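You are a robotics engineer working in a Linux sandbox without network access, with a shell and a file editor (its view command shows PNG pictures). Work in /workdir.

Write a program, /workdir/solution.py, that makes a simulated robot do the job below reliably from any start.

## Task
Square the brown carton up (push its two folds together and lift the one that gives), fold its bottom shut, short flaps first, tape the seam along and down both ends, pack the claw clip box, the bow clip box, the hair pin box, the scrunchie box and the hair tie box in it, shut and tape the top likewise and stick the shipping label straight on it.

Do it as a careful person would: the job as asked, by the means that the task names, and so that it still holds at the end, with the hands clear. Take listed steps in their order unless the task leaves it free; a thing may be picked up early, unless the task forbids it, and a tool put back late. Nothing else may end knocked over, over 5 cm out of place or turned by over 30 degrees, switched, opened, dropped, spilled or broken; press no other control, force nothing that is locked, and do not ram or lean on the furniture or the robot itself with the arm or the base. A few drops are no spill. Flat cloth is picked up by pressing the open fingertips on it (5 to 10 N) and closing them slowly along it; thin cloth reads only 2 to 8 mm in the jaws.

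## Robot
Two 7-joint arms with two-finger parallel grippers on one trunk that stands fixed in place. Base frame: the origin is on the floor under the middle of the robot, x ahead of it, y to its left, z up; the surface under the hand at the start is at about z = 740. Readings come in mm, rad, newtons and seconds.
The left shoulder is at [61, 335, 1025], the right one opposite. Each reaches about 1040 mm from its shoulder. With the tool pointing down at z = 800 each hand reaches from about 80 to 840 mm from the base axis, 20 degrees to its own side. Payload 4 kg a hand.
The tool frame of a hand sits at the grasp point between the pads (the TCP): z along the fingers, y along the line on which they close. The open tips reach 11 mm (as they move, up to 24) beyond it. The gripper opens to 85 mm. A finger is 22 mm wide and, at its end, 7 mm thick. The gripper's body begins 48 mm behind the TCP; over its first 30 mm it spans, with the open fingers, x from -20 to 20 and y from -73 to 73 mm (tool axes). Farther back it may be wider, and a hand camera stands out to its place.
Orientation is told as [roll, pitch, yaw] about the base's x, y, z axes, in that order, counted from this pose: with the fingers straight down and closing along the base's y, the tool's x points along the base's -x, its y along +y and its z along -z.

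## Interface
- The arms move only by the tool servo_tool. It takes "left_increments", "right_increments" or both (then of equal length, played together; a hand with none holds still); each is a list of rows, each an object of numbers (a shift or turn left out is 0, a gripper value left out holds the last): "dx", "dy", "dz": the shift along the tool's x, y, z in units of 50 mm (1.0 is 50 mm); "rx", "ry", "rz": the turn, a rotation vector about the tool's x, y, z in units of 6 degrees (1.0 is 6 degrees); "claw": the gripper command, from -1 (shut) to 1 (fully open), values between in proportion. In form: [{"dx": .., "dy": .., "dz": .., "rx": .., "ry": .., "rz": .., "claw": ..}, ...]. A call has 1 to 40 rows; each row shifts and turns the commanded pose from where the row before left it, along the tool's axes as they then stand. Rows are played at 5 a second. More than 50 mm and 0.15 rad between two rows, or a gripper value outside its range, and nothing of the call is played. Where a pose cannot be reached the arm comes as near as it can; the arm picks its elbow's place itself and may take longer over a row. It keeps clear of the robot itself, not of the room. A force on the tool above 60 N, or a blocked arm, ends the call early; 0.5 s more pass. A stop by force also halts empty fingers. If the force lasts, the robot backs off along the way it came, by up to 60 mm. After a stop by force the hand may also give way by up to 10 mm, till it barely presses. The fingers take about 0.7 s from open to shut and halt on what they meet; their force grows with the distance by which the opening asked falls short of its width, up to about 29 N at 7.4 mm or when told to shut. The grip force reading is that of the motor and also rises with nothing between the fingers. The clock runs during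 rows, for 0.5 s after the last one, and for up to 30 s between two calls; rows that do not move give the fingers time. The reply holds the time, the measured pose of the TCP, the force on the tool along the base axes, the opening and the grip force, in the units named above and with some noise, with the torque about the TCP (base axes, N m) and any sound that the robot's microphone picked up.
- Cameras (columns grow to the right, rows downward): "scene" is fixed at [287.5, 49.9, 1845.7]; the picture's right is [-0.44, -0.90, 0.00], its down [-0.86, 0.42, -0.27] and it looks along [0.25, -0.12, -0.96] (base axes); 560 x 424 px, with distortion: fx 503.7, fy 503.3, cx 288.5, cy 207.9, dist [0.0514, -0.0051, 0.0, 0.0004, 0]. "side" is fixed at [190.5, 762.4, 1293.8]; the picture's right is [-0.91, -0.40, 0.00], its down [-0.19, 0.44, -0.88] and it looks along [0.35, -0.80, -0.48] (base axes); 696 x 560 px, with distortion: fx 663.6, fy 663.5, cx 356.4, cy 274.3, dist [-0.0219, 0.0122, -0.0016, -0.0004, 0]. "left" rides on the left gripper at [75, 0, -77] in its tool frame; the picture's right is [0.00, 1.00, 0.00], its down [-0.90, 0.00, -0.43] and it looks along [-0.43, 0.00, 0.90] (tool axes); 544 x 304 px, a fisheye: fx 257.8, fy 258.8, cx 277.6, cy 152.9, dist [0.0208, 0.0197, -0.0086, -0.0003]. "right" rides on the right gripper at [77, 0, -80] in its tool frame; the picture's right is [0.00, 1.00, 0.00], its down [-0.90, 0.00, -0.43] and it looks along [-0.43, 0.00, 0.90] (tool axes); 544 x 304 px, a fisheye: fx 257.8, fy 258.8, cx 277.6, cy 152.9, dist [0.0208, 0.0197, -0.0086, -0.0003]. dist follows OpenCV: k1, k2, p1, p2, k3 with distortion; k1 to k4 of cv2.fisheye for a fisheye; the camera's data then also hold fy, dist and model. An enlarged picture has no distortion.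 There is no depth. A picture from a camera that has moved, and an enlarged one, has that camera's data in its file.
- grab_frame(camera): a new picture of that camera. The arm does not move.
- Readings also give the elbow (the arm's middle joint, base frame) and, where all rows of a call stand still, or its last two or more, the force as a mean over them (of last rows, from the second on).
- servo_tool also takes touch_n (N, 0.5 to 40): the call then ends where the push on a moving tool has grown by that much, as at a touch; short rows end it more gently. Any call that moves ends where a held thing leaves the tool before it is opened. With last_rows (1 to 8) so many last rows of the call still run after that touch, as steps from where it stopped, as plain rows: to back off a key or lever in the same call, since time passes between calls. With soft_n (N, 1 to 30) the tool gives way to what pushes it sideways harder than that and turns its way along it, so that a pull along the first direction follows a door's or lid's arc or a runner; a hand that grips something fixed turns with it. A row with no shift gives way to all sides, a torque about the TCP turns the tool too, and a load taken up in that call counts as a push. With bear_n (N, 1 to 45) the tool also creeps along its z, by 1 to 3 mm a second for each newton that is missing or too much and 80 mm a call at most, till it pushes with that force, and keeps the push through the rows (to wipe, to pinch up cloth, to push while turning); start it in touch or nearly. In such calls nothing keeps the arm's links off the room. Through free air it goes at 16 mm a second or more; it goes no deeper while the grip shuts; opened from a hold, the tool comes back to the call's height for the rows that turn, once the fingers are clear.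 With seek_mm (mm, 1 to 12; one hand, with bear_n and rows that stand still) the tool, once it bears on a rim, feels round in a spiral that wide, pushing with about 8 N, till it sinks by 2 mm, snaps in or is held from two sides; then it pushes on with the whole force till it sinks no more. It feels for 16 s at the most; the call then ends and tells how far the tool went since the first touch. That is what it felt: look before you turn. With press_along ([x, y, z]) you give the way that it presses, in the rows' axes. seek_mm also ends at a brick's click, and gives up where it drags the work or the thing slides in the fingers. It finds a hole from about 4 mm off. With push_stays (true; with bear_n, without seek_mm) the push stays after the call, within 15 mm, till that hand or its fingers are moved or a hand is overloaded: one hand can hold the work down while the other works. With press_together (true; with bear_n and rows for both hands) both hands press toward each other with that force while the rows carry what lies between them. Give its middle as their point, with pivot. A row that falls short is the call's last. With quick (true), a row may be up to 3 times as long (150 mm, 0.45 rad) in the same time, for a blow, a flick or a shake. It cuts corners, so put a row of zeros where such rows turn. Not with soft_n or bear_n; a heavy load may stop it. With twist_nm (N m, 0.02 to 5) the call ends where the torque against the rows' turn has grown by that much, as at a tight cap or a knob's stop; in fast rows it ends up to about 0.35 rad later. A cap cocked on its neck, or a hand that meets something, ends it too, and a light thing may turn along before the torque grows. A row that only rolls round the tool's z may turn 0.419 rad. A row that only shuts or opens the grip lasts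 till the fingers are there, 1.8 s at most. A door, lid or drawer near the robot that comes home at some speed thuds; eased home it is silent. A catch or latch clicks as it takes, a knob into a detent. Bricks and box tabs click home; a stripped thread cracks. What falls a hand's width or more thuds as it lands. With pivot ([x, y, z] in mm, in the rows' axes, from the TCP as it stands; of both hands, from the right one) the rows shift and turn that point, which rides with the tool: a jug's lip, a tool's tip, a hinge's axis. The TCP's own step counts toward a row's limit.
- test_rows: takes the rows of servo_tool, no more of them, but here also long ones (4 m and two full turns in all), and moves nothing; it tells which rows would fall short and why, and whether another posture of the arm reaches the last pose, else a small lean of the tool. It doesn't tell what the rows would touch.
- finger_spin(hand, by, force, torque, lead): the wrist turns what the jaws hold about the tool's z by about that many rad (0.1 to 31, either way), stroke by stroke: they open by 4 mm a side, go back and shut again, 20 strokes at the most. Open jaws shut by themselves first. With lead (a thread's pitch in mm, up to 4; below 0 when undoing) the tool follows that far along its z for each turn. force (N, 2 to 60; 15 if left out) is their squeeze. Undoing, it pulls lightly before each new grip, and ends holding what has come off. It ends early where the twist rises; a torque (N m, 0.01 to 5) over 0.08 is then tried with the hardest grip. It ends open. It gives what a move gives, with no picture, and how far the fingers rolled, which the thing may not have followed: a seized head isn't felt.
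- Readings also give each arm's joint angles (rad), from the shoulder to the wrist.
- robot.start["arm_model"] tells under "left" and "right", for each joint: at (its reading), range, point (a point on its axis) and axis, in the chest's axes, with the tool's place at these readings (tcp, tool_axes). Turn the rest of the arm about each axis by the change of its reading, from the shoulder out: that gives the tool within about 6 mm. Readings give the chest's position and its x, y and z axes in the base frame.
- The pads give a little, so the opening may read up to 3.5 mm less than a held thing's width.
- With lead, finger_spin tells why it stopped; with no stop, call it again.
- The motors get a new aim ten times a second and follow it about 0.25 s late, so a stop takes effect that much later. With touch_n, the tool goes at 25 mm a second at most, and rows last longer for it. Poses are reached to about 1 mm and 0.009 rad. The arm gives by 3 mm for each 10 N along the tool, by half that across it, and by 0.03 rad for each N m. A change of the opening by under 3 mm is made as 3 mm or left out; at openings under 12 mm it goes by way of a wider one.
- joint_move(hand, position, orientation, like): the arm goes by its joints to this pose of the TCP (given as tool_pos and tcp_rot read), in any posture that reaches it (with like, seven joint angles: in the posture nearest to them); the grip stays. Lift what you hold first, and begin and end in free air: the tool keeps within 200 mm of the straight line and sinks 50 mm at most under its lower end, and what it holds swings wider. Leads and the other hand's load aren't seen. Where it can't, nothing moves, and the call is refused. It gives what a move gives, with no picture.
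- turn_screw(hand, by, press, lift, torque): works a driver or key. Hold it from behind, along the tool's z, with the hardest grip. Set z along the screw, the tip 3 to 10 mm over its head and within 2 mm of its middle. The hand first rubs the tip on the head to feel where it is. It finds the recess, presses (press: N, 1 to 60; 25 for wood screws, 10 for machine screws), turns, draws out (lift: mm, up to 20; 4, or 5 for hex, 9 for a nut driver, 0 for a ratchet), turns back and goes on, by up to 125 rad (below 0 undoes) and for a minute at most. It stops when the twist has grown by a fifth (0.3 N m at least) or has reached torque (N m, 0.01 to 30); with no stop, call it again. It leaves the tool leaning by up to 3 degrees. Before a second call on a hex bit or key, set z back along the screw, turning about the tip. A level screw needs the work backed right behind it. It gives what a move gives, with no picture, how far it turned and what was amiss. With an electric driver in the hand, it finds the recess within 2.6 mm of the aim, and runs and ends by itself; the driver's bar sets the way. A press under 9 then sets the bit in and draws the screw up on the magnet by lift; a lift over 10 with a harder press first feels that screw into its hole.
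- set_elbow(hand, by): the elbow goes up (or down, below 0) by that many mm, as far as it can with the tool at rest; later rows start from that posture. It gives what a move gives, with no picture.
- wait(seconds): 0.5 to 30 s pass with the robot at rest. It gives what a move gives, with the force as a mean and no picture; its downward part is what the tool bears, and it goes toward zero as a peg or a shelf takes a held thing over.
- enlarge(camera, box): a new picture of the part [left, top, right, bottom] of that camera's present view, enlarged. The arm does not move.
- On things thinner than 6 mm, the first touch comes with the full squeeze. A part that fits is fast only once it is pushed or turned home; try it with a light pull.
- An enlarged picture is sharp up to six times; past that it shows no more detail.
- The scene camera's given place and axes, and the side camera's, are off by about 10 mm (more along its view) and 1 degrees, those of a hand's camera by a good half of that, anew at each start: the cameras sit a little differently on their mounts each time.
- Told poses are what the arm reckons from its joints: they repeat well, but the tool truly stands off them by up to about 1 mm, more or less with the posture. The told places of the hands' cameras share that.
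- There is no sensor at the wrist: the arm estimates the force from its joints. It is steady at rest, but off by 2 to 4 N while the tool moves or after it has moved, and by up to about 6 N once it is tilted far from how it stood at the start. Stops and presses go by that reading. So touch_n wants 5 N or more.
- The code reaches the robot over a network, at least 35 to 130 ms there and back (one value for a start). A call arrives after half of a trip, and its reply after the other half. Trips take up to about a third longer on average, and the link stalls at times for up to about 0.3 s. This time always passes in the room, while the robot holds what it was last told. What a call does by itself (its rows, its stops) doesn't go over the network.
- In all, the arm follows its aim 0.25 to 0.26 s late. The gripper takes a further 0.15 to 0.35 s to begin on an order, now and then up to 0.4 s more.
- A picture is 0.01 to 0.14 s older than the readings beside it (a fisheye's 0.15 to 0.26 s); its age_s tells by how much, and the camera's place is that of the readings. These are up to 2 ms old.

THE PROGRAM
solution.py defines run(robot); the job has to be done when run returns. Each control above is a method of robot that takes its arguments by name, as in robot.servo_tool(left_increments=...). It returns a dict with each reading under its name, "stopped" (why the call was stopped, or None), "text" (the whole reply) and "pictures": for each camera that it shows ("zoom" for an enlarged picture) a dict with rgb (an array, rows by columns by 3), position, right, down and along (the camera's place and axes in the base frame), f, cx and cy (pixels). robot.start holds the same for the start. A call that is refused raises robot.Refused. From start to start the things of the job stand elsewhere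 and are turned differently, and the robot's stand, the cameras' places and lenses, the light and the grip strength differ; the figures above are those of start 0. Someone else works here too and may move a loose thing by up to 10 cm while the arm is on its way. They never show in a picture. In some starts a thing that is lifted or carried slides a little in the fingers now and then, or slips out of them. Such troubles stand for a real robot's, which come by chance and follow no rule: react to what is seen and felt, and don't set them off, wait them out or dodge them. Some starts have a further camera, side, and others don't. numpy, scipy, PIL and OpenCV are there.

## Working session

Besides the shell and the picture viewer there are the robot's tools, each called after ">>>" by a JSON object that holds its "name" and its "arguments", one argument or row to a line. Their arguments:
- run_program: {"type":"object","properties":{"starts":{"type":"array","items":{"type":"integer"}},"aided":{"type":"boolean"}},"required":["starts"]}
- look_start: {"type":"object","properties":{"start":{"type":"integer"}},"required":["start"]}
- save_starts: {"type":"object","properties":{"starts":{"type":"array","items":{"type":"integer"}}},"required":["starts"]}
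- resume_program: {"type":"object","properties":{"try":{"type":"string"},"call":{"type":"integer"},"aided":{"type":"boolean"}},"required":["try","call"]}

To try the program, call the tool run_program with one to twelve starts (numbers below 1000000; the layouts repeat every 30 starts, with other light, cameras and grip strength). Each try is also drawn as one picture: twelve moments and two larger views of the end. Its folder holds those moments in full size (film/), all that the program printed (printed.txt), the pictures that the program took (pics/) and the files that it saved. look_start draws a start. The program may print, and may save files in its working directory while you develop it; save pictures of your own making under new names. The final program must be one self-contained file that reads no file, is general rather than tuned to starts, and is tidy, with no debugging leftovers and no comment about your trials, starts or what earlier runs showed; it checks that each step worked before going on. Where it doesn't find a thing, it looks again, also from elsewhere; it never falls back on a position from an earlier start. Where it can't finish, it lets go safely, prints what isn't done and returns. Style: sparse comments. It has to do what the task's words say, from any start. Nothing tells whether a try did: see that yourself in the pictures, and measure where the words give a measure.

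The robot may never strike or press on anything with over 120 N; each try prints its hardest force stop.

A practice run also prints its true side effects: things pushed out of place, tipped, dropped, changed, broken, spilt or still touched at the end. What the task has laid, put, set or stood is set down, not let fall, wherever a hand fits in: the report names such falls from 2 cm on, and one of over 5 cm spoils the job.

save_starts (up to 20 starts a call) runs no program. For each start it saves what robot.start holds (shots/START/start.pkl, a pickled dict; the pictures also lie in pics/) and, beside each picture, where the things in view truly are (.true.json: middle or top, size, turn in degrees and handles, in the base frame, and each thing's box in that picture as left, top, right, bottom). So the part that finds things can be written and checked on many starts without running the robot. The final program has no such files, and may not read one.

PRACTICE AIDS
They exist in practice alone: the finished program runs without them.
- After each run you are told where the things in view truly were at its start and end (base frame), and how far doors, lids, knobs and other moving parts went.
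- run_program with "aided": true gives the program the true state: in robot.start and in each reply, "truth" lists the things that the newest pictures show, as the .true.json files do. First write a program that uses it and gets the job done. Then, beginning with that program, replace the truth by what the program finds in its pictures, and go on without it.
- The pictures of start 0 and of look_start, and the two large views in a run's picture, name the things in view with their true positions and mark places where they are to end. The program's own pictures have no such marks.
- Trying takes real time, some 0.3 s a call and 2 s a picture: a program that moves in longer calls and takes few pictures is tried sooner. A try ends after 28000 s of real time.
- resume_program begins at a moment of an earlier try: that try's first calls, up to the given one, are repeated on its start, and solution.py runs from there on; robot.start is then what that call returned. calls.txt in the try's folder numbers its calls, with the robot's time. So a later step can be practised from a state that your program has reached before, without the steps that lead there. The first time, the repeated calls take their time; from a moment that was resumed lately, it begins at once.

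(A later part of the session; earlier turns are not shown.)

```bash
cd /workdir; wc -l src/*.py; cat src/core.py
```

```text
     1 src/arms7.py
   135 src/base0.py
    43 src/calib0.py
    32 src/calib_sift.py
    33 src/cam.py
   461 src/core.py
   304 src/core_old.py
    51 src/dev.py
    91 src/dev2.py
    18 src/explain.py
    54 src/eyes.py
   182 src/geo.py
   552 src/job.py
    38 src/kin0.py
     5 src/layouts.py
    69 src/mv0.py
    68 src/mv1.py
   210 src/see.py
    24 src/see_sim.py
    67 src/see_truth.py
   158 src/shapes.py
   170 src/vision.py
  2766 total
import re
from contextlib import contextmanager, suppress
from copy import copy

import cv2
import numpy as np
from scipy.spatial.distance import cdist
from scipy.spatial.transform import Rotation

DEG = np.pi/180
X, Y, Z = np.eye(3)
DOWN = np.diag([-1., 1., -1.])
HANDS = ('left', 'right')
TABLE = 740.
NO_LOAD = np.zeros((0, 4))


class Failed(Exception):
    pass


def V(*a):
    return np.array(a, float)


def norm(v):
    return np.linalg.norm(v, axis=-1)


def unit(v):
    return v/norm(v)[..., None]


def level(v):
    return unit(V(v[0], v[1], 0))


def heading(deg):
    return V(np.cos(deg*DEG), np.sin(deg*DEG), 0)


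def bearing(v):
    return np.arctan2(v[1], v[0])/DEG


def across(v):
    return np.cross(Z, v)


def wrap(deg, period=360):
    return (deg+period/2) % period-period/2


def at_height(p, z):
    return V(p[0], p[1], z)


def turn(axis, deg):
    return Rotation.from_rotvec(unit(axis)*deg*DEG).as_matrix()


def placed(points, places, yaws):
    """The points, turned and shifted to each of the places."""
    turns = Rotation.from_rotvec(np.outer(yaws*DEG, Z)).as_matrix()
    return np.einsum('kij,...j->k...i', turns, points)+places.reshape(-1, *[1]*(points.ndim-1), 3)


def rotvec(R):
    return Rotation.from_matrix(R).as_rotvec()


def frame(z, x):
    z = unit(z)
    x = unit(x-z*(z @ x))
    return np.column_stack([x, np.cross(z, x), z])


def first_good(options, score, good=30):
    """The first option that scores well, or else the best."""
    scored = []
    for option in options:
        scored.append((score(option), option))
        if scored[-1][0] >= good:
            return option
    return max(scored, key=lambda s: s[0])[1]


def balls_at(poses, balls):
    return np.array([np.c_[p+balls[:, :3] @ R.T, balls[:, 3]] for p, R in poses])


def tip_reach(gap):
    return 24.3-57*(1-np.sqrt(1-(gap/114-.103)**2))


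def at_tip(tip, R, gap=0.):
    return tip-R[:, 2]*tip_reach(gap), R


def shift(pose, d):
    return pose[0]+d, pose[1]


def steps_between(a, b, step, angle):
    return max(1, int(np.ceil(max(norm(b[0]-a[0])/step, norm(rotvec(a[1].T @ b[1]))/DEG/angle)-1e-6)))


def line(a, b, n):
    w = rotvec(a[1].T @ b[1])
    return [(a[0]+(b[0]-a[0])*k/n, a[1] @ Rotation.from_rotvec(w*k/n).as_matrix()) for k in range(1, n+1)]


def dense(start, ways, step=40., angle=8.):
    """Fills in rows between the given poses, equally many for each hand."""
    out = {h: [] for h in ways}
    for k in range(max(map(len, ways.values()))):
        ends = {h: (out[h][-1] if out[h] else start[h], w[min(k, len(w)-1)]) for h, w in ways.items()}
        n = max(steps_between(*e, step, angle) for e in ends.values())
        for h, e in ends.items():
            out[h] += line(*e, n)
    return out


class Arm:
    """Kinematics for many postures at once."""
    WRIST = V((0, 0, -309, 58), (0, 0, -215, 50))
    RADII = V(58, 60, 52, 52, 58, 50, 48)
    HAND = V((-10, 0, -108, 47), (0, 42, -65, 30), (0, -42, -65, 30), (84, 0, -102, 21), (58, 0, -157, 35))

    def __init__(self, start, hand):
        m = start['arm_model'][hand]
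        origin, axes = V(*start['chest position']), np.array(start['chest axes']).T
        self.zero = V(*m['at'])
        self.low, self.high = np.array(m['range']).T
        self.points = np.array(m['point']) @ axes.T+origin
        self.axes = unit(np.array(m['axis'])) @ axes.T
        self.tcp, self.tool = axes @ m['tcp']+origin, axes @ np.array(m['tool_axes']).T
        self.cross = np.array([np.cross(a, np.eye(3)).T for a in self.axes])
        self.shoulder = self.points[1]
        self.load, self.gap = NO_LOAD, 85.

    def forward(self, Q):
        d = (Q-self.zero)[:, :, None, None]
        turns = np.eye(3)+np.sin(d)*self.cross+(1-np.cos(d))*(self.cross @ self.cross)
        R, t = np.tile(np.eye(3), (len(Q), 1, 1)), np.zeros((len(Q), 3))
        P, A = [], []
        for i in range(7):
            P.append(R @ self.points[i]+t)
            A.append(R @ self.axes[i])
            R = R @ turns[:, i]
            t = P[-1]-R @ self.points[i]
        return R @ self.tcp+t, R @ self.tool, np.stack(P, 1), np.stack(A, 1)

    def solve(self, Q, pose, rounds):
        """Moves the joints as little as possible, as the arm's own control does."""
        for k in range(rounds+1):
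            p, R, P, A = self.forward(Q)
            e = np.c_[(pose[0]-p)/300, rotvec(pose[1] @ R.transpose(0, 2, 1))]
            if k == rounds:
                return Q, norm(e)
            Jt = np.concatenate([np.cross(A, p[:, None]-P)/300, A], 2)
            dq = (Jt @ np.linalg.solve(Jt.transpose(0, 2, 1) @ Jt+1e-3*np.eye(6), e[..., None]))[..., 0]
            dq *= np.minimum(1, .4/(np.abs(dq).max(1, keepdims=True)+1e-9))
            Q = np.clip(Q+dq, self.low, self.high)

    def hand(self):
        return np.r_[[(0, 0, 0, 22+.35*self.gap)], self.HAND, self.load]

    def balls(self, Q):
        """Middles and radii of balls that cover the links, the fingertips, the hand and its load."""
        p, R, P, _ = self.forward(Q)
        shoulder, elbow, wrist, flange = P[:, 1], P[:, 3], P[:, 5], P[:, 6]
        links = np.stack([.4*shoulder+.6*elbow, elbow, (2*elbow+wrist)/3, (elbow+2*wrist)/3, wrist, (wrist+flange)/2, flange], 1)
        hand = self.hand()
        return np.concatenate([links, p[:, None]+hand[:, :3] @ R.transpose(0, 2, 1)], 1), np.r_[self.RADII, hand[:, 3]]


class Room:
    """What the arms must keep clear of: the table, the wall on its right, and boxes around things."""

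    def __init__(self):
        self.wall, self.edge = -500., 200.
        self.boxes = {}
        self.put('pole', V(-35, 0, 0), 0, (80, 80, 1200))

    def put(self, name, middle, yaw, size):
        self.boxes[name] = at_height(middle, TABLE), turn(Z, yaw), V(size[0]/2, size[1]/2, size[2])

    def drop(self, thing):
        self.boxes = {name: box for name, box in self.boxes.items() if name.split()[0] != thing}

    def distance(self, P, skip=()):
        d = P[..., 1]-self.wall
        if 'table' not in skip:
            d = np.minimum(d, P[..., 2]-TABLE)
        for name, (middle, R, half) in self.boxes.items():
            if name.split()[0] not in skip:
                o = np.abs((P-middle) @ R)-half
                d = np.minimum(d, norm(np.maximum(o, 0))+np.minimum(o.max(-1), 0))
        return d


class Bot:
    """Moves the arms along poses, each a place and a rotation matrix."""

    def __init__(self, robot):
        self.robot, self.last = robot, robot.start
        self.arm = {h: Arm(robot.start, h) for h in HANDS}
        self.room = Room()
        self.random = np.random.default_rng(0)
        self.aim = {h: self.pose(h) for h in HANDS}
        self.heard, self.carrying, self.reserved = '', set(), NO_LOAD

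    def call(self, name, **args):
        try:
            reply = getattr(self.robot, name)(**args)
        except self.robot.Refused as reason:
            raise Failed(str(reason))
        if 'left_tool_pos' in reply:
            self.last = reply
            for h in HANDS:
                self.arm[h].gap = self.gap(h)
        self.heard += ' '.join(row for row in reply['text'].split('\n') if row.startswith('heard'))
        return reply

    def pose(self, h):
        return V(*self.last[h+'_tool_pos']), Rotation.from_euler('xyz', self.last[h+'_tcp_rot']).as_matrix() @ DOWN

    def joints(self, h):
        return V(*self.last[h+'_joint angles'])

    def force(self, h):
        return V(*self.last[h+'_wrist_force'])

    def gap(self, h):
        return self.last[h+'_finger_gap']

    def lag(self, h):
        """How far the tool stands off its aim, which grows with the force on it."""
        return self.pose(h)[0]-self.aim[h][0]

    def wait(self, seconds):
        self.call('wait', seconds=seconds)

    def rows(self, h, path, gap):
        rows, (p, R) = [], self.aim[h]
        for q, S in path:
            values = np.r_[R.T @ (q-p)/50, rotvec(R.T @ S)/DEG/6]
            rows.append(dict(zip(('dx', 'dy', 'dz', 'rx', 'ry', 'rz'), values.tolist())))
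            p, R = q, S
        if gap is not None:
            rows[0]['claw'] = float(np.clip(gap/42.5-1, -1, 1))
        return rows

    def rows_off_wall(self, path):
        arm, Q = self.arm['right'], self.joints('right')[None]
        for k, pose in enumerate(path):
            Q, _ = arm.solve(Q, pose, 2)
            if arm.balls(Q)[0][0, 1, 1] < self.room.wall+80:
                return k
        return len(path)

    def play(self, paths, gaps, **options):
        """Plays the rows; tells whether an expected touch ended them."""
        done, total = 0, len(next(iter(paths.values())))
        while done < total:
            n = min(40, total-done)
            if 'right' in paths and self.rows_off_wall(paths['right'][done:done+n]) < n:
                self.call('set_elbow', hand='right', by=300)
                n = max(self.rows_off_wall(paths['right'][done:done+n]), min(n, 3))
            part = {h: p[done:done+n] for h, p in paths.items()}
            increments = {h+'_increments': self.rows(h, p, gaps.get(h)) for h, p in part.items()}
            reply = self.call('servo_tool', **increments, **options)
            done += n
            short = [row for row in reply['text'].split('\n') if 'out of reach' in row]
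            trouble = reply['stopped'] or (short and short[0])
            for h, p in part.items():
                self.aim[h] = self.pose(h) if trouble else p[-1]
            if trouble:
                if 'as much as was asked' in trouble:
                    return True
                if 'left the tool' in trouble and not any(h+' hand' in trouble for h in self.carrying):
                    row = done-n+int(re.search(r'\d+', trouble)[0])
                    return self.play(dense(self.aim, {h: p[row-1:] for h, p in paths.items()}), gaps, **options)
                if 'upper arm on something' in trouble and 'right hand' in trouble:
                    self.room.wall += 15
                raise Failed(trouble)
        return False

    def go(self, h, *poses, step=40., angle=8., gap=None, **options):
        return self.play(dense(self.aim, {h: poses}, step, angle), {h: gap}, **options)

    def both(self, *pairs, step=40., angle=8., **options):
        ways = {h: [pair[i] for pair in pairs] for i, h in enumerate(HANDS)}
        return self.play(dense(self.aim, ways, step, angle), {}, **options)

    def nudge(self, h, d, **options):
        return self.go(h, shift(self.aim[h], d), **options)

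    def grip(self, h, gap):
        self.play({h: [self.aim[h]]*6}, {h: gap})

    @contextmanager
    def kept_free(self, balls):
        """Reserves these balls for the other arm's work."""
        self.reserved = balls
        try:
            yield
        finally:
            self.reserved = NO_LOAD

    def clearance(self, h, Q, touch, alone):
        """With touch, the hand is at work: it may meet the table and the things named."""
        B, r = self.arm[h].balls(Q)
        free = self.room.distance(B)-r
        if touch is not None:
            free[:, 5:7] = self.room.distance(B[:, 5:7], touch)-r[5:7]
            free[:, 7] = 1e3
            free[:, 8:] = self.room.distance(B[:, 8:], ('table', *touch))-r[8:]+15
            apart = (cdist(B.reshape(-1, 3), self.reserved[:, :3])-self.reserved[:, 3]).min(1, initial=1e3).reshape(free.shape)
            free = np.minimum(free, apart-r+15*(np.arange(len(r)) > 6))
        for side, arm in self.arm.items():
            trunk = np.linspace(at_height(arm.shoulder, 700), arm.shoulder, 6)
            free[:, 3:] = np.minimum(free[:, 3:], norm(B[:, 3:, None]-trunk).min(2)-r[3:]-55)
            if side != h and not alone:
                other, radii = arm.balls(self.joints(side)[None])
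                free = np.minimum(free, (norm(B[:, :, None]-other[0])-radii).min(2)-r+15)
        return free.min(1)

    def hand_room(self, poses):
        """How near the gripper comes to anything but the table and the carton."""
        B = balls_at(poses, Arm.HAND)
        return (self.room.distance(B[..., :3], ('table', 'carton'))-B[..., 3]).min()

    def follow(self, h, Q, start, route, touch=None, alone=False):
        """Where each posture ends on this route, and its least margin on the way."""
        arm, margin = self.arm[h], np.full(len(Q), 1e3)
        for pose in dense({h: start}, {h: route}, 50, 10)[h]:
            Q, miss = arm.solve(Q, pose, 3)
            joint = np.minimum(Q-arm.low, arm.high-Q).min(1)*250
            margin = np.minimum.reduce([margin, joint, self.clearance(h, Q, touch, alone), 100-miss*2e4])
        return Q, margin

    def sweep(self, h, joints, route, balls=None):
        """The balls that the arm passes through on this route."""
        arm, Q, passed = self.arm[h], joints[None], []
        for pose in dense({h: route[0]}, {h: route}, 50, 10)[h]:
            Q = arm.solve(Q, pose, 3)[0]
            middles, radii = arm.balls(Q)
            passed.append(np.c_[middles[0], radii][:balls])
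        return np.concatenate(passed)

    def postures(self, h, route, touch, alone):
        seeds = self.random.uniform((-1.8, 0, -2, .5, -2.8, -1.9, -2.9), (1.8, 1.9, 2, 2.4, 2.8, 1.9, 2.9), (128, 7))
        seeds[0] = self.joints(h)
        Q, miss = self.arm[h].solve(seeds, route[0], 25)
        Q = Q[np.argsort(miss)[:max(1, np.sum(miss < 2e-3))]]
        return Q, self.follow(h, Q, route[0], route, touch, alone)[1]

    def ease(self, h, route, touch=('carton',), alone=True):
        """The margin that the best posture keeps on this route."""
        return self.postures(h, route, touch, alone)[1].max()

    def directly(self, h, route, touch=('carton',), alone=False):
        """The margin kept by going to the route in a straight line and along it."""
        q, there = self.follow(h, self.joints(h)[None], self.aim[h], route[:1])
        return min(there[0]+10, self.follow(h, q, route[0], route, touch, alone)[1][0])

    def choose(self, h, routes, touch=('carton',)):
        """A route that the arm can take as it stands, or else the easiest."""
        route = first_good(routes, lambda r: self.directly(h, r, touch), 25)
        return route if self.directly(h, route, touch) >= 25 else first_good(routes, lambda r: self.ease(h, r, touch, False))

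    def swing(self, h, A, B):
        """The margin kept by going from postures to postures by the joints."""
        return np.min([self.clearance(h, A+(B-A)*k, None, False) for k in np.linspace(.05, 1, 24)], 0)

    def go_round(self, h, goals):
        arm, here = self.arm[h], self.joints(h)
        goals = goals[self.random.integers(len(goals), size=300)]
        Q = np.clip((here+goals)/2+self.random.normal(0, .4, goals.shape), arm.low+.15, arm.high-.15)
        margin = np.minimum(self.swing(h, here, Q), self.swing(h, Q, goals))
        places, turns = arm.forward(Q)[:2]
        for i in np.argsort(3*np.abs(Q-here).max(1)-np.minimum(margin, 40))[:12]:
            if margin[i] > 5 and self.jump(h, (places[i], turns[i]), Q[i]):
                return

    def ladder(self, h, pose):
        """Poses above this one, from the lowest in which the hand is well clear of all things down to itself."""
        poses, balls = [], self.arm[h].hand()
        for z in range(0, 181, 30):
            poses.insert(0, shift(pose, z*Z))
            if (self.room.distance(poses[0][0]+balls[:, :3] @ pose[1].T)-balls[:, 3]).min() > 45:
                break
        return poses

    def stage(self, h, route, gap=None, touch=('carton',), alone=False):
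        """Goes to the route's first pose, in a posture that is good for all of it."""
        first, pace = route[0], dict(step=25, angle=5) if len(self.arm[h].load) else {}
        best = self.directly(h, route, touch, alone)
        if best < 25:
            here = self.joints(h)[None]
            self.go(h, first_good(self.ladder(h, self.aim[h]), lambda p: self.follow(h, here, self.aim[h], [p], touch)[1][0], 5), **pace)
            enough = min(25, self.ease(h, route, touch, alone)-8)
            route = [first_good(self.ladder(h, first), lambda p: self.ease(h, [p]+route, touch, alone), enough)]+route
            best = self.change_posture(h, route, touch, alone)
        self.go(h, route[0], first, gap=gap, **pace)
        return best

    def change_posture(self, h, route, touch, alone):
        """Goes by the joints to the route's start or, failing that, to a place in more open air."""
        outward, top = (self.resting_place(h)-route[0][0])*(1, 1, 0), -np.inf
        for detours in (2, 1, 0):
            here, best = self.joints(h), self.directly(h, route, touch, alone)
            if best >= 25:
                return best
            for way in ([shift(route[0], k*outward)]+route for k in (0, .35, .7)):
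                Q, along = first_good((self.postures(h, way, touch, alone) for _ in range(4)), lambda found: found[1].max(), 10)
                if along.max() > top:
                    top, goals = along.max(), Q[along > min(along.max()-10, 30)]
                margin = np.minimum(along, self.swing(h, here, Q))
                enough = np.clip(top-5, -10, 15) if detours else -10
                for i in np.argsort(3*np.abs(Q-here).max(1)-np.minimum(margin, 55))[:8]:
                    if margin[i] > max(best+4, enough) and self.jump(h, way[0], Q[i]):
                        return margin[i]
                if best >= enough:
                    return best
            if detours:
                self.go_round(h, goals)
        raise Failed(f'the {h} arm has no clear way')

    def stage_both(self, pairs, gap):
        """Each arm leaves room for the other's elbow."""
        routes = {h: [pair[i] for pair in pairs] for i, h in enumerate(HANDS)}
        Q, margin = self.postures('right', routes['right'], ('carton',), True)
        joints = Q[margin.argmax()]
        for h, other in (HANDS, HANDS[::-1]):
            with self.kept_free(self.sweep(other, joints, routes[other], 3)-(0, 0, 0, 25)):
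                self.stage(h, routes[h], gap, alone=True)
            joints = self.joints(h)

    def ease_both(self, pairs):
        return min(self.ease(h, [pair[i] for pair in pairs]) for i, h in enumerate(HANDS))

    def resting_place(self, h):
        return V(430, 330 if h == 'left' else max(-400, self.room.wall+215), 1110)

    def park(self, h, gap=None):
        poses = [(self.resting_place(h), frame(-Z, heading(yaw))) for yaw in (0, 60, -60, 120, -120)]
        self.stage(h, [max(poses, key=lambda pose: min(self.directly(h, [pose]), 40))], gap)

    def jump(self, h, pose, like):
        angles = Rotation.from_matrix(pose[1] @ DOWN.T).as_euler('xyz')
        try:
            reply = self.call('joint_move', hand=h, position=pose[0].tolist(), orientation=angles.tolist(), like=like.tolist())
        except Failed:
            return False
        self.aim[h] = self.pose(h)
        if reply['stopped']:
            raise Failed(reply['stopped'])
        return True
```

```bash
cd /workdir; sed -n 1,290p src/job.py
```

```text
class Job(Eyes):
    def __init__(self, robot):
        super().__init__(robot)
        self.spot = self.seam = self.gun_home = self.gun_rest = self.way_back = None
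        self.gun_taken = self.tape_laid = False

    def attempt(self, step, *args):
        for again in range(7):
            try:
                if again:
                    self.let_go()
                step(*args)
                return True
            except Exception as trouble:
                print(f'{step.__name__}: {trouble}')
        return False

    def let_go(self):
        """Sets down what the hands hold and takes them clear."""
        self.carrying.clear()
        self.wait(1)
        if self.gun_taken and self.gap('left') < 10:
            self.gun_taken, self.arm['left'].load = False, NO_LOAD
        if self.way_back:
            self.put_box_back()
        for h in HANDS*2:
            with suppress(Failed):
                self.withdraw_gun() if h == 'left' and self.gun_taken else self.withdraw(h)
        if self.gun_taken:
            self.park('right')
            self.put_gun_back()
        for h in HANDS:
            self.park(h, 85)

    def withdraw(self, h):
        p, R = self.aim[h] = self.pose(h)
        if p[2] < 950:
            self.grip(h, min(85, self.gap(h)+12))
            self.go(h, (p-40*R[:, 2]+10*Z, R), step=10)
            self.nudge(h, Z*max(0, 980-self.aim[h][0][2]), step=25)

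    # Squaring up

    def make_room(self):
        """Slides the flat carton until it lies across the robot's front and a finger fits beside each fold."""
        rim = V(*[(a, b, 5) for a in np.linspace(-FLAT/2, FLAT/2, 13) for b in np.linspace(-118, 118, 9)
                  if abs(a) == FLAT/2 or abs(b) == 118])
        fingers = V(*[(a, b, 5) for a in (-FLAT/2-23, FLAT/2+23) for b in (-11, 0, 11)])
        balls = [balls_at(at_folds(-FLAT/2*X, X, (side, 0), 0, -7), Arm.HAND)[0] for side in (1, -1)]
        steps = np.arange(-96, 97, 6)
        moves = V(*[(x, y, yaw) for x in steps for y in steps for yaw in range(-102, -77, 4)])

        def room(points, shifts, yaws):
            return self.room.distance(placed(points, middle+shifts, yaws), ('table', 'carton')).min(1)

        def room_at_folds(shifts, yaws):
            hands = [self.room.distance(placed(B[:, :3], middle+shifts, yaws), ('table', 'carton'))-B[:, 3] for B in balls]
            return np.minimum(room(fingers, shifts, yaws), np.max([free.min(1) for free in hands], 0))

        for _ in range(4):
            middle, u = self.place, self.axis
            yaw = bearing(u)
            if abs(yaw+90) < 15 and room_at_folds(0*Z[None], V(yaw))[0] > 2 and middle[0] > self.room.edge+110:
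                return middle-FLAT/2*u, u
            shifts, yaws = moves*(1, 1, 0), moves[:, 2]
            margin = np.minimum.reduce([room_at_folds(shifts, yaws)-8, room(rim, shifts, yaws)-3,
                                        room(rim, shifts/2, (yaws+yaw)/2)+5, middle[0]+shifts[:, 0]-self.room.edge-125])
            best = np.argmax(20*np.minimum(margin, 0)+np.minimum(margin, 20)-.2*norm(shifts)-np.abs(yaws+90))
            press = [at_tip(middle+z*Z, frame(-Z, across(u)), 80) for z in (150, 20, 3)]
            goal = at_tip(middle+shifts[best]+3*Z, frame(-Z, across(heading(yaws[best]))), 80)
            self.park('left')
            self.stage('right', press+[goal], 80)
            self.confirm_carton('right')
            self.go('right', press[1])
            self.go('right', press[2], step=4)
            self.go('right', goal, step=5, angle=2)
            self.place, self.axis = middle+shifts[best], heading(yaws[best])
            self.nudge('right', 150*Z, step=25)
            self.see_carton()
        raise Failed('no room beside the folds')

    def push_folds(self):
        fold, u = self.make_room()

        def opening(stance, slide):
            angles = [*range(28, 50, 2), *range(50, 93, 3), *range(88, 46, -4)]
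            slid = np.maximum.accumulate(np.interp(angles, (42, 80), (0, slide)))
            path = [at_folds(fold+s*u, u, stance, a, np.interp(a, (26, 50), (14, 2))) for a, s in zip(angles, slid)]
            away = [shift(path[-1][0], 5*Z-12*u), shift(path[-1][1], 40*u-8*Z)]
            return path+[away, lifted(away, 110)]

        def route(i, stance):
            return [pair[i] for pair in [at_folds(fold, u, stance, 0, -7, z) for z in (130, 0)]+opening(stance, slide)]

        def both_at(*how):
            return [at_folds(fold, u, stance, *how)[i] for i, stance in enumerate(stances)]

        def span():
            return norm(np.subtract(*[p+R[:, 2]*tip_reach(0) for p, R in map(self.pose, HANDS)]))

        slide = first_good(range(0, 111, 10), lambda s: self.hand_room([p[0] for p in opening((1, 0), s)[15:-2]]), 3)
        stances = [first_good(STANCES, lambda s: self.ease(h, route(i, s)), 15) for i, h in enumerate(HANDS)]
        pairs = list(zip(route(0, stances[0]), route(1, stances[1])))
        self.stage_both(pairs, 0)
        self.confirm_carton(*HANDS)
        self.both(both_at(0, -7, 18))
        if self.both(both_at(0, -7, 1.5), step=4, touch_n=12):
            raise Failed('a finger met something beside the fold')
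        for height, press in ((-1.2, 26), (0, 30), (-2, 31)):
            self.both(both_at(0, -7, height), both_at(0, 9, height), both_at(6, 9, height), both_at(6, press, height), step=3)
            flat = span()
            self.both(*[both_at(a, np.interp(a, (14, 26), (press, 14)), height) for a in range(7, 27)])
            if span() < flat-4:
                break
            self.both(both_at(10, 9, height), both_at(0, 5, height), step=5)
        else:
            raise Failed('the folds do not give')
        self.place, self.shear = fold+(slide+165)*u, 38
        self.both(*pairs[2:-2])
        self.both(pairs[-2], step=8)
        self.both(pairs[-1])

    def set_creases(self):
        """Bends the walls past square and holds them there, since card springs back."""
        u, v, angle = self.axis, across(self.axis), self.shear
        fold = self.place-(105+75*np.cos(angle*DEG))*u

        def pressing(aside, gap, out):
            d = turn(Z, aside) @ v
            spot = fold+105*u-out*v
            return [touching(spot+k, Z, lean(d, Z, 52), gap) for k in (170*Z-60*d, 35*Z-45*d, 12*Z, -1.5*Z)]

        def pushing(stance):
            path = [at_right_wall(fold, u, a, stance) for a in (*np.arange(max(26, angle-14), 130, 4), 131)]
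            return [shift(path[0], 15*u+120*Z), shift(path[0], 15*u)]+path

        stance = first_good(STANCES, lambda s: self.ease('right', pushing(s)), 15)
        push = pushing(stance)
        with self.kept_free(np.concatenate(balls_at(push, Arm.WRIST))):
            way = first_good(((0, 70, 107), (20, 50, 103), (35, 40, 99)), lambda w: self.ease('left', pressing(*w)), 15)
            hold = pressing(*way)
            self.stage('left', hold, way[1])
        self.go('left', *hold[1:3], step=25)
        self.go('left', hold[3], step=4)
        self.stage('right', push, 0)
        self.go('right', push[1], step=25)
        self.place, self.shear = fold+108*u, 88
        self.go('right', *push[2:])
        self.wait(20)
        self.go('right', *[at_right_wall(fold, u, a, stance) for a in range(128, 60, -5)])
        self.nudge('right', 20*u, step=8)
        self.nudge('right', 130*Z)
        self.note_carton()
        self.park('right')
        self.go('left', hold[2], step=6)
        self.go('left', hold[1], hold[0])

    def square_up(self):
        for _ in range(6):
            self.see_carton()
            if self.shear > 84:
                return
            if self.shear < 18:
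                self.push_folds()
            else:
                self.set_creases()
        raise Failed('the carton does not stay square')

    # Turning

    def roominess(self, h, poses, spots, yaws, skip=(), load=NO_LOAD):
        """For each spot and yaw of the carton, the margin that wrist and hand keep in poses given in its axes."""
        balls = np.r_[Arm.WRIST, Arm.HAND, load]
        P = placed(balls_at(poses, balls)[..., :3], spots, yaws)
        reach = norm(P[:, :, 0]-self.arm[h].shoulder)
        free = self.room.distance(P, ('table', 'carton', *skip))-balls[:, 3]+15*(np.arange(len(balls)) > 1)
        return np.minimum.reduce([free.min((1, 2)), reach.min(1)-250, 720-reach.max(1)])

    def work_place(self):
        """The spot and the heading of the seam that leave most room for all the work."""
        x, y, yaws = V(*[(x, y, a) for x in range(400, 581, 10) for y in range(-160, 101, 10) for a in range(36, 61, 4)]).T
        spots, here = np.c_[x, y, 0*x], TABLE*Z
        around = V(*[(x, y, TABLE+12) for x in np.linspace(-130, 130, 7) for y in np.linspace(-145, 145, 7) if np.hypot(x, y) < 165])
        margins = [self.room.distance(spots[:, None]+around, ('table', 'carton')).min(1)+20, x-self.room.edge-95, y-self.room.wall-490]
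        tops = TOP_UPSIDE_DOWN, TOP_UPRIGHT
        margins += [self.roominess('left', taping(here, X, top, SAGGED, *TAPE_PASS), spots, yaws, ('gun',), gun_balls(SAGGED)) for top in tops]
        flaps = [pair for top in tops for a in (-18, 45, 95) for pair in (at_short_flaps(here, X, top, a), at_long_flaps(here, X, top, a, 62))]
        for i, h in enumerate(HANDS):
            rolling = sum(turning((here, -Y, 180), (here, -Y, 270), h, 45, 35, 180), [])
            margins += [self.roominess(h, [pair[i] for pair in flaps], spots, yaws), self.roominess(h, rolling[::3], spots, 0*yaws)]
        cost = np.exp(-np.array(margins)/15).sum(0)+1e-4*norm(spots-V(490, -50, 0))
        return spots[cost.argmin()]+here, heading(yaws[cost.argmin()])

    def turn_carton(self, place, axis, roll):
        """Takes the carton between both hands by its end walls."""
        start, end = (self.place, self.axis, self.roll), (place, axis, roll)
        if roll == self.roll:
            options = [(tilt, slope, 0) for slope in (60, 70, 45) for tilt in (15, -25, 0, 35)]
        else:
            options = [(tilt, slope, 180) for slope in (27, 35, 20, 45) for tilt in (45, 35, 57)]
        routes = [turning(start, end, h, *first_good(options, lambda o: self.ease(h, sum(turning(start, end, h, *o), []))))
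                  for h in HANDS]
        come, carry, leave = [list(zip(*part)) for part in zip(*routes)]
        self.stage_both(come+carry+leave, 56)
        self.confirm_carton(*HANDS)
        self.both(come[1])
        self.both(come[2], step=10)
        self.both(carry[0], step=3)
        if roll != self.roll:
            self.flaps = OPEN
        self.place, self.axis, self.roll = end
        self.both(*carry[1:-1], step=12)
        self.both(carry[-1], step=3)
        self.both(leave[0], step=3)
        self.both(leave[1], step=12)
        self.both(leave[2])

    def turn_to(self, roll):
        self.spot, self.seam = self.work_place()
        for _ in range(7):
            self.see_carton()
            if self.roll >= roll:
                return
            ready = abs(wrap(bearing(self.axis)+90)) < 18 and norm(self.place-self.spot) < 70
            self.turn_carton(self.spot, -Y, self.roll+90*ready)
        raise Failed('the carton does not turn over')

    def line_up(self):
        """Looks at the carton and sets it right if it is off its place."""
        for _ in range(3):
            self.see_carton()
            if abs(wrap(bearing(-self.axis)-bearing(self.seam))) < 6 and norm(self.place-self.spot) < 22:
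                return
            self.turn_carton(self.spot, -self.seam, self.roll)
        raise Failed('the carton does not stay in its place')

    # Flaps

    def bend_flaps(self, paths, seconds):
        """Both hands bend two opposite flaps at once, so that the carton stays where it is, and crease them."""

        def outline(path):
            return [lifted(path[0], 45), *path[::5], path[-1], path[len(path)//2], lifted(path[len(path)//2], 70)]

        path = first_good(paths, lambda p: self.ease_both(outline(p)), 15)
        self.stage_both(outline(path), 0)
        self.confirm_carton(*HANDS)
        self.both(path[0], step=12)
        self.both(*path[1:], touch_n=25)
        self.wait(seconds)
        reached = np.argmin([norm(left[0]-self.aim['left'][0]) for left, _ in path])
        self.both(*path[reached:min(reached-1, len(path)//2):-2] or path[:1])
        self.both(lifted([self.aim[h] for h in HANDS], 70), step=15)

    def fold_short_flaps(self):
        """Creased this far, they spring back no higher than level."""
        self.line_up()
        if self.flaps[2:].max() > 12:
            self.spread_long_flaps()
        where = self.place, -self.axis, self.top()
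        self.bend_flaps([[at_short_flaps(*where, a) for a in range(-18, 153, 5)]], 12)
        self.flaps = np.r_[90, 90, self.flaps[2:]]
        self.see_carton()
        if self.flaps[:2].min() < 60:
            raise Failed('a short flap does not stay folded')

    def fold_long_flaps(self):
        self.line_up()
        where, start = (self.place, -self.axis, self.top()), round(self.flaps[2:].min())
        self.bend_flaps([[at_long_flaps(*where, a, slope) for a in range(start-30, 96, 4)] for slope in (55, 62)], 6)
        self.flaps = V(90, 90, 50, 50)
        self.see_carton()
        if self.flaps[2:].min() < 38:
            raise Failed('a long flap does not stay folded')

    def spread_long_flaps(self):
        self.line_up()
        where, start = (self.place, -self.axis, self.top()), round(self.flaps[2:].max())
        self.bend_flaps([[in_long_flaps(*where, a) for a in range(-12-max(start, 0), 61, 4)]], 2)
        self.flaps = np.r_[self.flaps[:2], -30, -30]
        self.see_carton()
        if self.flaps[2:].max() > -15:
            raise Failed('a long flap does not stay open')

    def hold_seam(self):
        where = self.place, -self.axis, self.top()
        seams = [on_seam(*where, *way) for way in ((60, 0), (50, 0), (60, 6), (55, 12))]
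        gun_way = [self.aim['left']]+taping(*where, self.in_hand, TAPE_START[::2], TAPE_FIRST_END[3::3])
```

```bash
cd /workdir; sed -n 290,552p src/job.py
```

```text
        gun_way = [self.aim['left']]+taping(*where, self.in_hand, TAPE_START[::2], TAPE_FIRST_END[3::3])
        with self.kept_free(self.sweep('left', self.joints('left'), gun_way)):
            route = first_good([[shift(s, 80*Z), s, beside_seam(*where)] for s in seams], lambda r: self.ease('right', r, alone=False), 13)
            self.stage('right', route, 50)
        self.confirm_carton('right')
        self.go('right', shift(route[1], 60*Z))
        self.go('right', shift(route[1], -7*Z), step=4)
        self.flaps = OPEN+90
        self.note_carton()

    # Taping

    def take_gun(self):
        """Lifted in a light grip, the gun tips until its handle bears on the hand, and then sits firmly."""
        gun = self.see_gun()

        def route(slant):
            pick = holding(*gun, gun_grip(slant, 183.5))
            return [shift(pick, 110*Z), pick, shift(pick, 190*np.sin((38-slant)*DEG)*Z), shift(pick, 190*Z)]

        slant = first_good((20, 16, 12, 8, 4), lambda s: self.ease('left', route(s), ('gun',)), 15)
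        above, pick, tipped, high = route(slant)
        self.stage('left', [above, pick, high], 55, ('gun',))
        self.go('left', shift(pick, 45*Z))
        self.confirm('tape gun', gun[0], fit_gun([self.view('left')], gun))
        if self.go('left', pick, step=8, touch_n=12):
            raise Failed('the hand met something on its way to the gun')
        self.grip('left', 20.5)
        if not 19 < self.gap('left') < 27:
            raise Failed('the handle is not between the fingers')
        if self.gun_home is None:
            self.gun_home, self.gun_rest = gun, shift(pick, -4*gun[1][:, 0])
        self.gun_taken, self.in_hand = True, SAGGED
        self.room.drop('gun')
        self.note_grip()
        self.go('left', tipped, step=4)
        self.grip('left', 0)
        self.carrying.add('left')
        self.go('left', high, step=15)

    def withdraw_gun(self):
        self.aim['left'] = self.pose('left')
        roller = held(self.aim['left'], self.in_hand)[0]
        if roller[2] < self.top()+40 and norm((roller-self.place)[:2]) < 200:
            if roller[2] < self.top()+5:
                self.nudge('left', 20*self.axis*np.sign((roller-self.place) @ self.axis)-20*across(self.axis), step=6)
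            self.nudge('left', Z*(self.top()+60-roller[2])-60*across(self.axis), step=12)

    def put_gun_back(self):
        self.stage('left', [shift(self.gun_rest, 190*Z), self.gun_rest], None, ('gun', 'leaflet'))
        self.go('left', shift(self.gun_rest, 120*Z), step=20)
        self.go('left', shift(self.gun_rest, Z), step=6)
        self.carrying.discard('left')
        self.grip('left', 50)
        self.gun_taken, self.arm['left'].load = False, NO_LOAD
        self.note_gun(*self.gun_home)
        self.nudge('left', 40*Z, step=10)
        self.nudge('left', 150*Z)

    def return_gun(self):
        if not self.gun_taken:
            self.take_gun()
        self.park('right')
        self.put_gun_back()
        (roller, axes), (home, home_axes) = self.see_gun(), self.gun_home
        if norm(roller-home) > 30 or norm(rotvec(axes.T @ home_axes)) > 10*DEG:
            raise Failed('the gun does not lie where it lay')
        self.gun_home = None

    def run_tape(self):
        where = self.place, -self.axis, self.top()

        def poses(*stretches):
            return taping(*where, self.in_hand, *stretches)

        self.stage('left', [before_taping(*where, self.in_hand)]+poses(*TAPE_PASS), None, ('carton', 'gun'), True)
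        self.see_grip()
        self.hold_seam()
        self.see_grip()
        self.go('left', *poses(TAPE_START), step=15)
        self.heard = ''
        self.go('left', *poses(TAPE_FIRST_END), step=3.5)
        if 'rip' not in self.heard:
            raise Failed('the tape did not take')
        self.in_hand = shift(self.in_hand, X*(2.5-self.lag('left')[2]))
        aside = beside_seam(*where)
        self.nudge('right', 25*Z, step=6)
        self.go('right', shift(aside, 25*Z), step=10, gap=0)
        self.go('right', shift(aside, -8*Z), step=4)
        self.go('left', *poses(TAPE_TOP), step=5)
        self.go('left', *poses(TAPE_FAR_END), step=3)
        for tilt in range(50, 17, -4):
            depth = np.interp(tilt, (18, 34), (-38, -51))
            self.go('left', *poses([(107+(62-tilt)*.15, depth, tilt)]), step=4, angle=2)
            if 'snap' in self.heard:
                break
        else:
            raise Failed('the tape was not cut')
        self.tape_laid = True
        self.go('left', *poses([(150, depth, tilt)]), step=5)
        self.go('left', *poses(TAPE_LEAVE[1:]), step=20, angle=5)
        self.nudge('right', 30*Z, step=10)
        self.nudge('right', 90*Z+30*across(self.axis))

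    def tape_seam(self):
        if not self.tape_laid:
            self.line_up()
            self.park('right')
            self.take_gun()
            self.run_tape()
        if self.gun_home is not None:
            self.return_gun()
        taped, self.tape_laid = self.seam_is_taped(), False
        if not taped:
            raise Failed('the tape does not run along the seam and down both ends')

    # Packing

    def pack(self, name, aside, floor, lengthwise=False):
        """Sets a box down aside from the carton's middle, at the height floor."""
        self.park('left')
        if self.is_packed(name):
            return
        if norm(self.place-self.spot) > 30:
            self.line_up()
            self.park('left')
        box = self.see_box(name)
        middle, along = box[0], level(box[1][:, 0])
        length, width, height = BOXES[name]
        span, hold = (length if lengthwise else width), min(height-8, 17)
        inward = -np.sign(aside)*across(-self.axis)
        outward = middle-at_height(self.arm['right'].shoulder, middle[2])
        tilt = turn(across(outward), -np.interp(norm(outward), (660, 740), (0, 9)))

        def route(x):
            R = tilt @ lean(-x, Z, 85)
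            pick = at_tip(middle+(height/2-hold)*Z, R, span)
            slope = 90+np.arcsin(R[:, 2] @ x)/DEG
            rest = at_tip(at_height(self.place-abs(aside)*inward, floor+height-hold), lean(-inward, Z, slope), span)
            above = shift(pick, -90*R[:, 2])
            high = at_height(above[0]-unit(outward)*np.interp(norm(outward), (600, 740), (0, 70)), 970), R
            return [above, pick, above, high, (at_height(rest[0], 970), rest[1]), rest]

        x = across(along) if lengthwise else along
        _, pick, above, high, over, rest = path = self.choose('right', [route(x), route(-x)], ('carton', 'tray'))
        self.stage('right', path, span+11, ('carton', 'tray'))
        self.go('right', shift(pick, -(hold+12)*pick[1][:, 2]))
        self.confirm(name, middle, fit_box([self.view('right')], name, box))
        if self.go('right', pick, step=5, touch_n=12):
            raise Failed(f'the hand met something on its way to the {name}')
        self.grip('right', span-5)
        if abs(self.gap('right')-span+1) > 3:
            raise Failed(f'the {name} is not between the fingers')
        self.way_back = name, span, [high, above, pick]
        self.carrying.add('right')
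        self.nudge('right', 30*Z, step=8)
        self.go('right', above, high, over, step=25)
        self.confirm_carton('right')
        self.go('right', rest, step=5, touch_n=12)
        self.carrying.clear()
        self.way_back = None
        self.grip('right', span+8)
        self.nudge('right', -25*rest[1][:, 2], step=6)
        self.go('right', over, step=20)
        if not self.is_packed(name):
            raise Failed(f'the {name} is not in the carton')

    def put_box_back(self):
        (name, span, (high, above, pick)), self.way_back = self.way_back, None
        here = self.aim['right'] = self.pose('right')
        if self.gap('right') < span-3.5:
            self.boxes[name] = here[0]
            return
        if norm((here[0]-pick[0])[:2]) > 40:
            self.go('right', (at_height(here[0], high[0][2]), here[1]), high, above, step=25)
        self.go('right', pick, step=5, touch_n=12)

    # Labelling

    def take_label(self):
        """Peels the label off, held in a way that lets the arm lay it too."""
        self.see_carton()
        label = self.see_label()

        def ease(side, yaw):
            return min(self.ease('left', peeling(*label, side)), self.ease('left', laying(self.place, heading(yaw), label_pinch(side))))

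        ways = [(side, yaw) for yaw in (bearing(-self.axis), 60, 70, 80, 90) for side in (35, 50, 65, 80)]
        side, yaw = first_good(ways, lambda way: ease(*way), 15)
        if yaw != ways[0][1]:
            self.turn_carton(self.place, -heading(yaw), 270)
            self.see_carton()
        _, before, pinch, peeled, high = path = peeling(*label, side)
        self.stage('left', path, 30)
        self.confirm('label', label[0], fit_label([self.view('left')], label))
        self.go('left', before)
        if self.go('left', pinch, step=8, touch_n=12):
            raise Failed('the hand met something on its way to the label')
        self.grip('left', 0)
        self.go('left', peeled, step=4)
        self.go('left', high, step=20)
        return label_pinch(side)

    def stick_label(self):
        pinch, t = self.take_label(), -self.axis

        def dab(along, height):
            return at_tip(label_place(self.place, t)+along*t+height*Z, frame(-Z, t), 34)

        for _ in range(3):
            above, _, low, out, clear = path = laying(self.place, t, pinch)
            self.stage('left', path[1:])
            self.stage('right', [dab(70, 130), dab(38, 0), dab(-40, 0)], 34, alone=True)
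            believed, pinch = pinch, self.see_pinch(pinch)
            if norm(believed[0]-pinch[0]) < 6 and norm(rotvec(believed[1].T @ pinch[1])) < 3*DEG:
                break
            self.park('right')
        _, _, low, out, clear = laying(self.place, t, pinch)
        self.go('left', low, step=5)
        self.go('right', dab(38, 60), dab(38, 15))
        self.go('right', dab(38, -4), step=4)
        self.go('right', dab(38, 5), dab(22, 5), dab(22, -4), step=4)
        self.grip('left', 14)
        self.go('left', out, step=5)
        self.go('left', clear)
        self.park('left')
        for a, b in ((22, 5), (5, -12), (-12, -27), (-27, -40), (-40, 41)):
            self.go('right', dab(a, 12), dab(b, 12), dab(b, -4), step=4)
        self.go('right', dab(41, 90), step=20)
        self.see_carton()
        (_, axes), agree = fit_label(self.views, (label_place(self.place, t), frame(Z, t)))
        if agree < .7:
            raise Failed('the label is not on the carton')
        if abs(axes[:, 1] @ self.axis) > np.sin(5*DEG):
            print('The label sits askew.')

    def steps(self):
        return [('find the things', self.survey),
                ('square the carton up', self.square_up),
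                ('turn it bottom up', self.turn_to, 90),
                ('fold the short bottom flaps', self.fold_short_flaps),
                ('fold the long bottom flaps', self.fold_long_flaps),
                ('tape the bottom', self.tape_seam),
                ('stand it upright', self.turn_to, 270),
                ('spread the top flaps', self.spread_long_flaps),
                *[('pack the '+name, self.pack, name, *place) for name, place in PACKING.items()],
                ('fold the short top flaps', self.fold_short_flaps),
                ('fold the long top flaps', self.fold_long_flaps),
                ('tape the top', self.tape_seam),
                ('stick the label on', self.stick_label),
                ('clear the hands', self.let_go)]

    def work(self):
        steps = self.steps()
        while steps and self.attempt(*steps[0][1:]):
            steps.pop(0)
        if steps:
            self.attempt(self.let_go)
            print('Not done:', ', '.join(step[0] for step in steps))


def run(robot):
    Job(robot).work()
```

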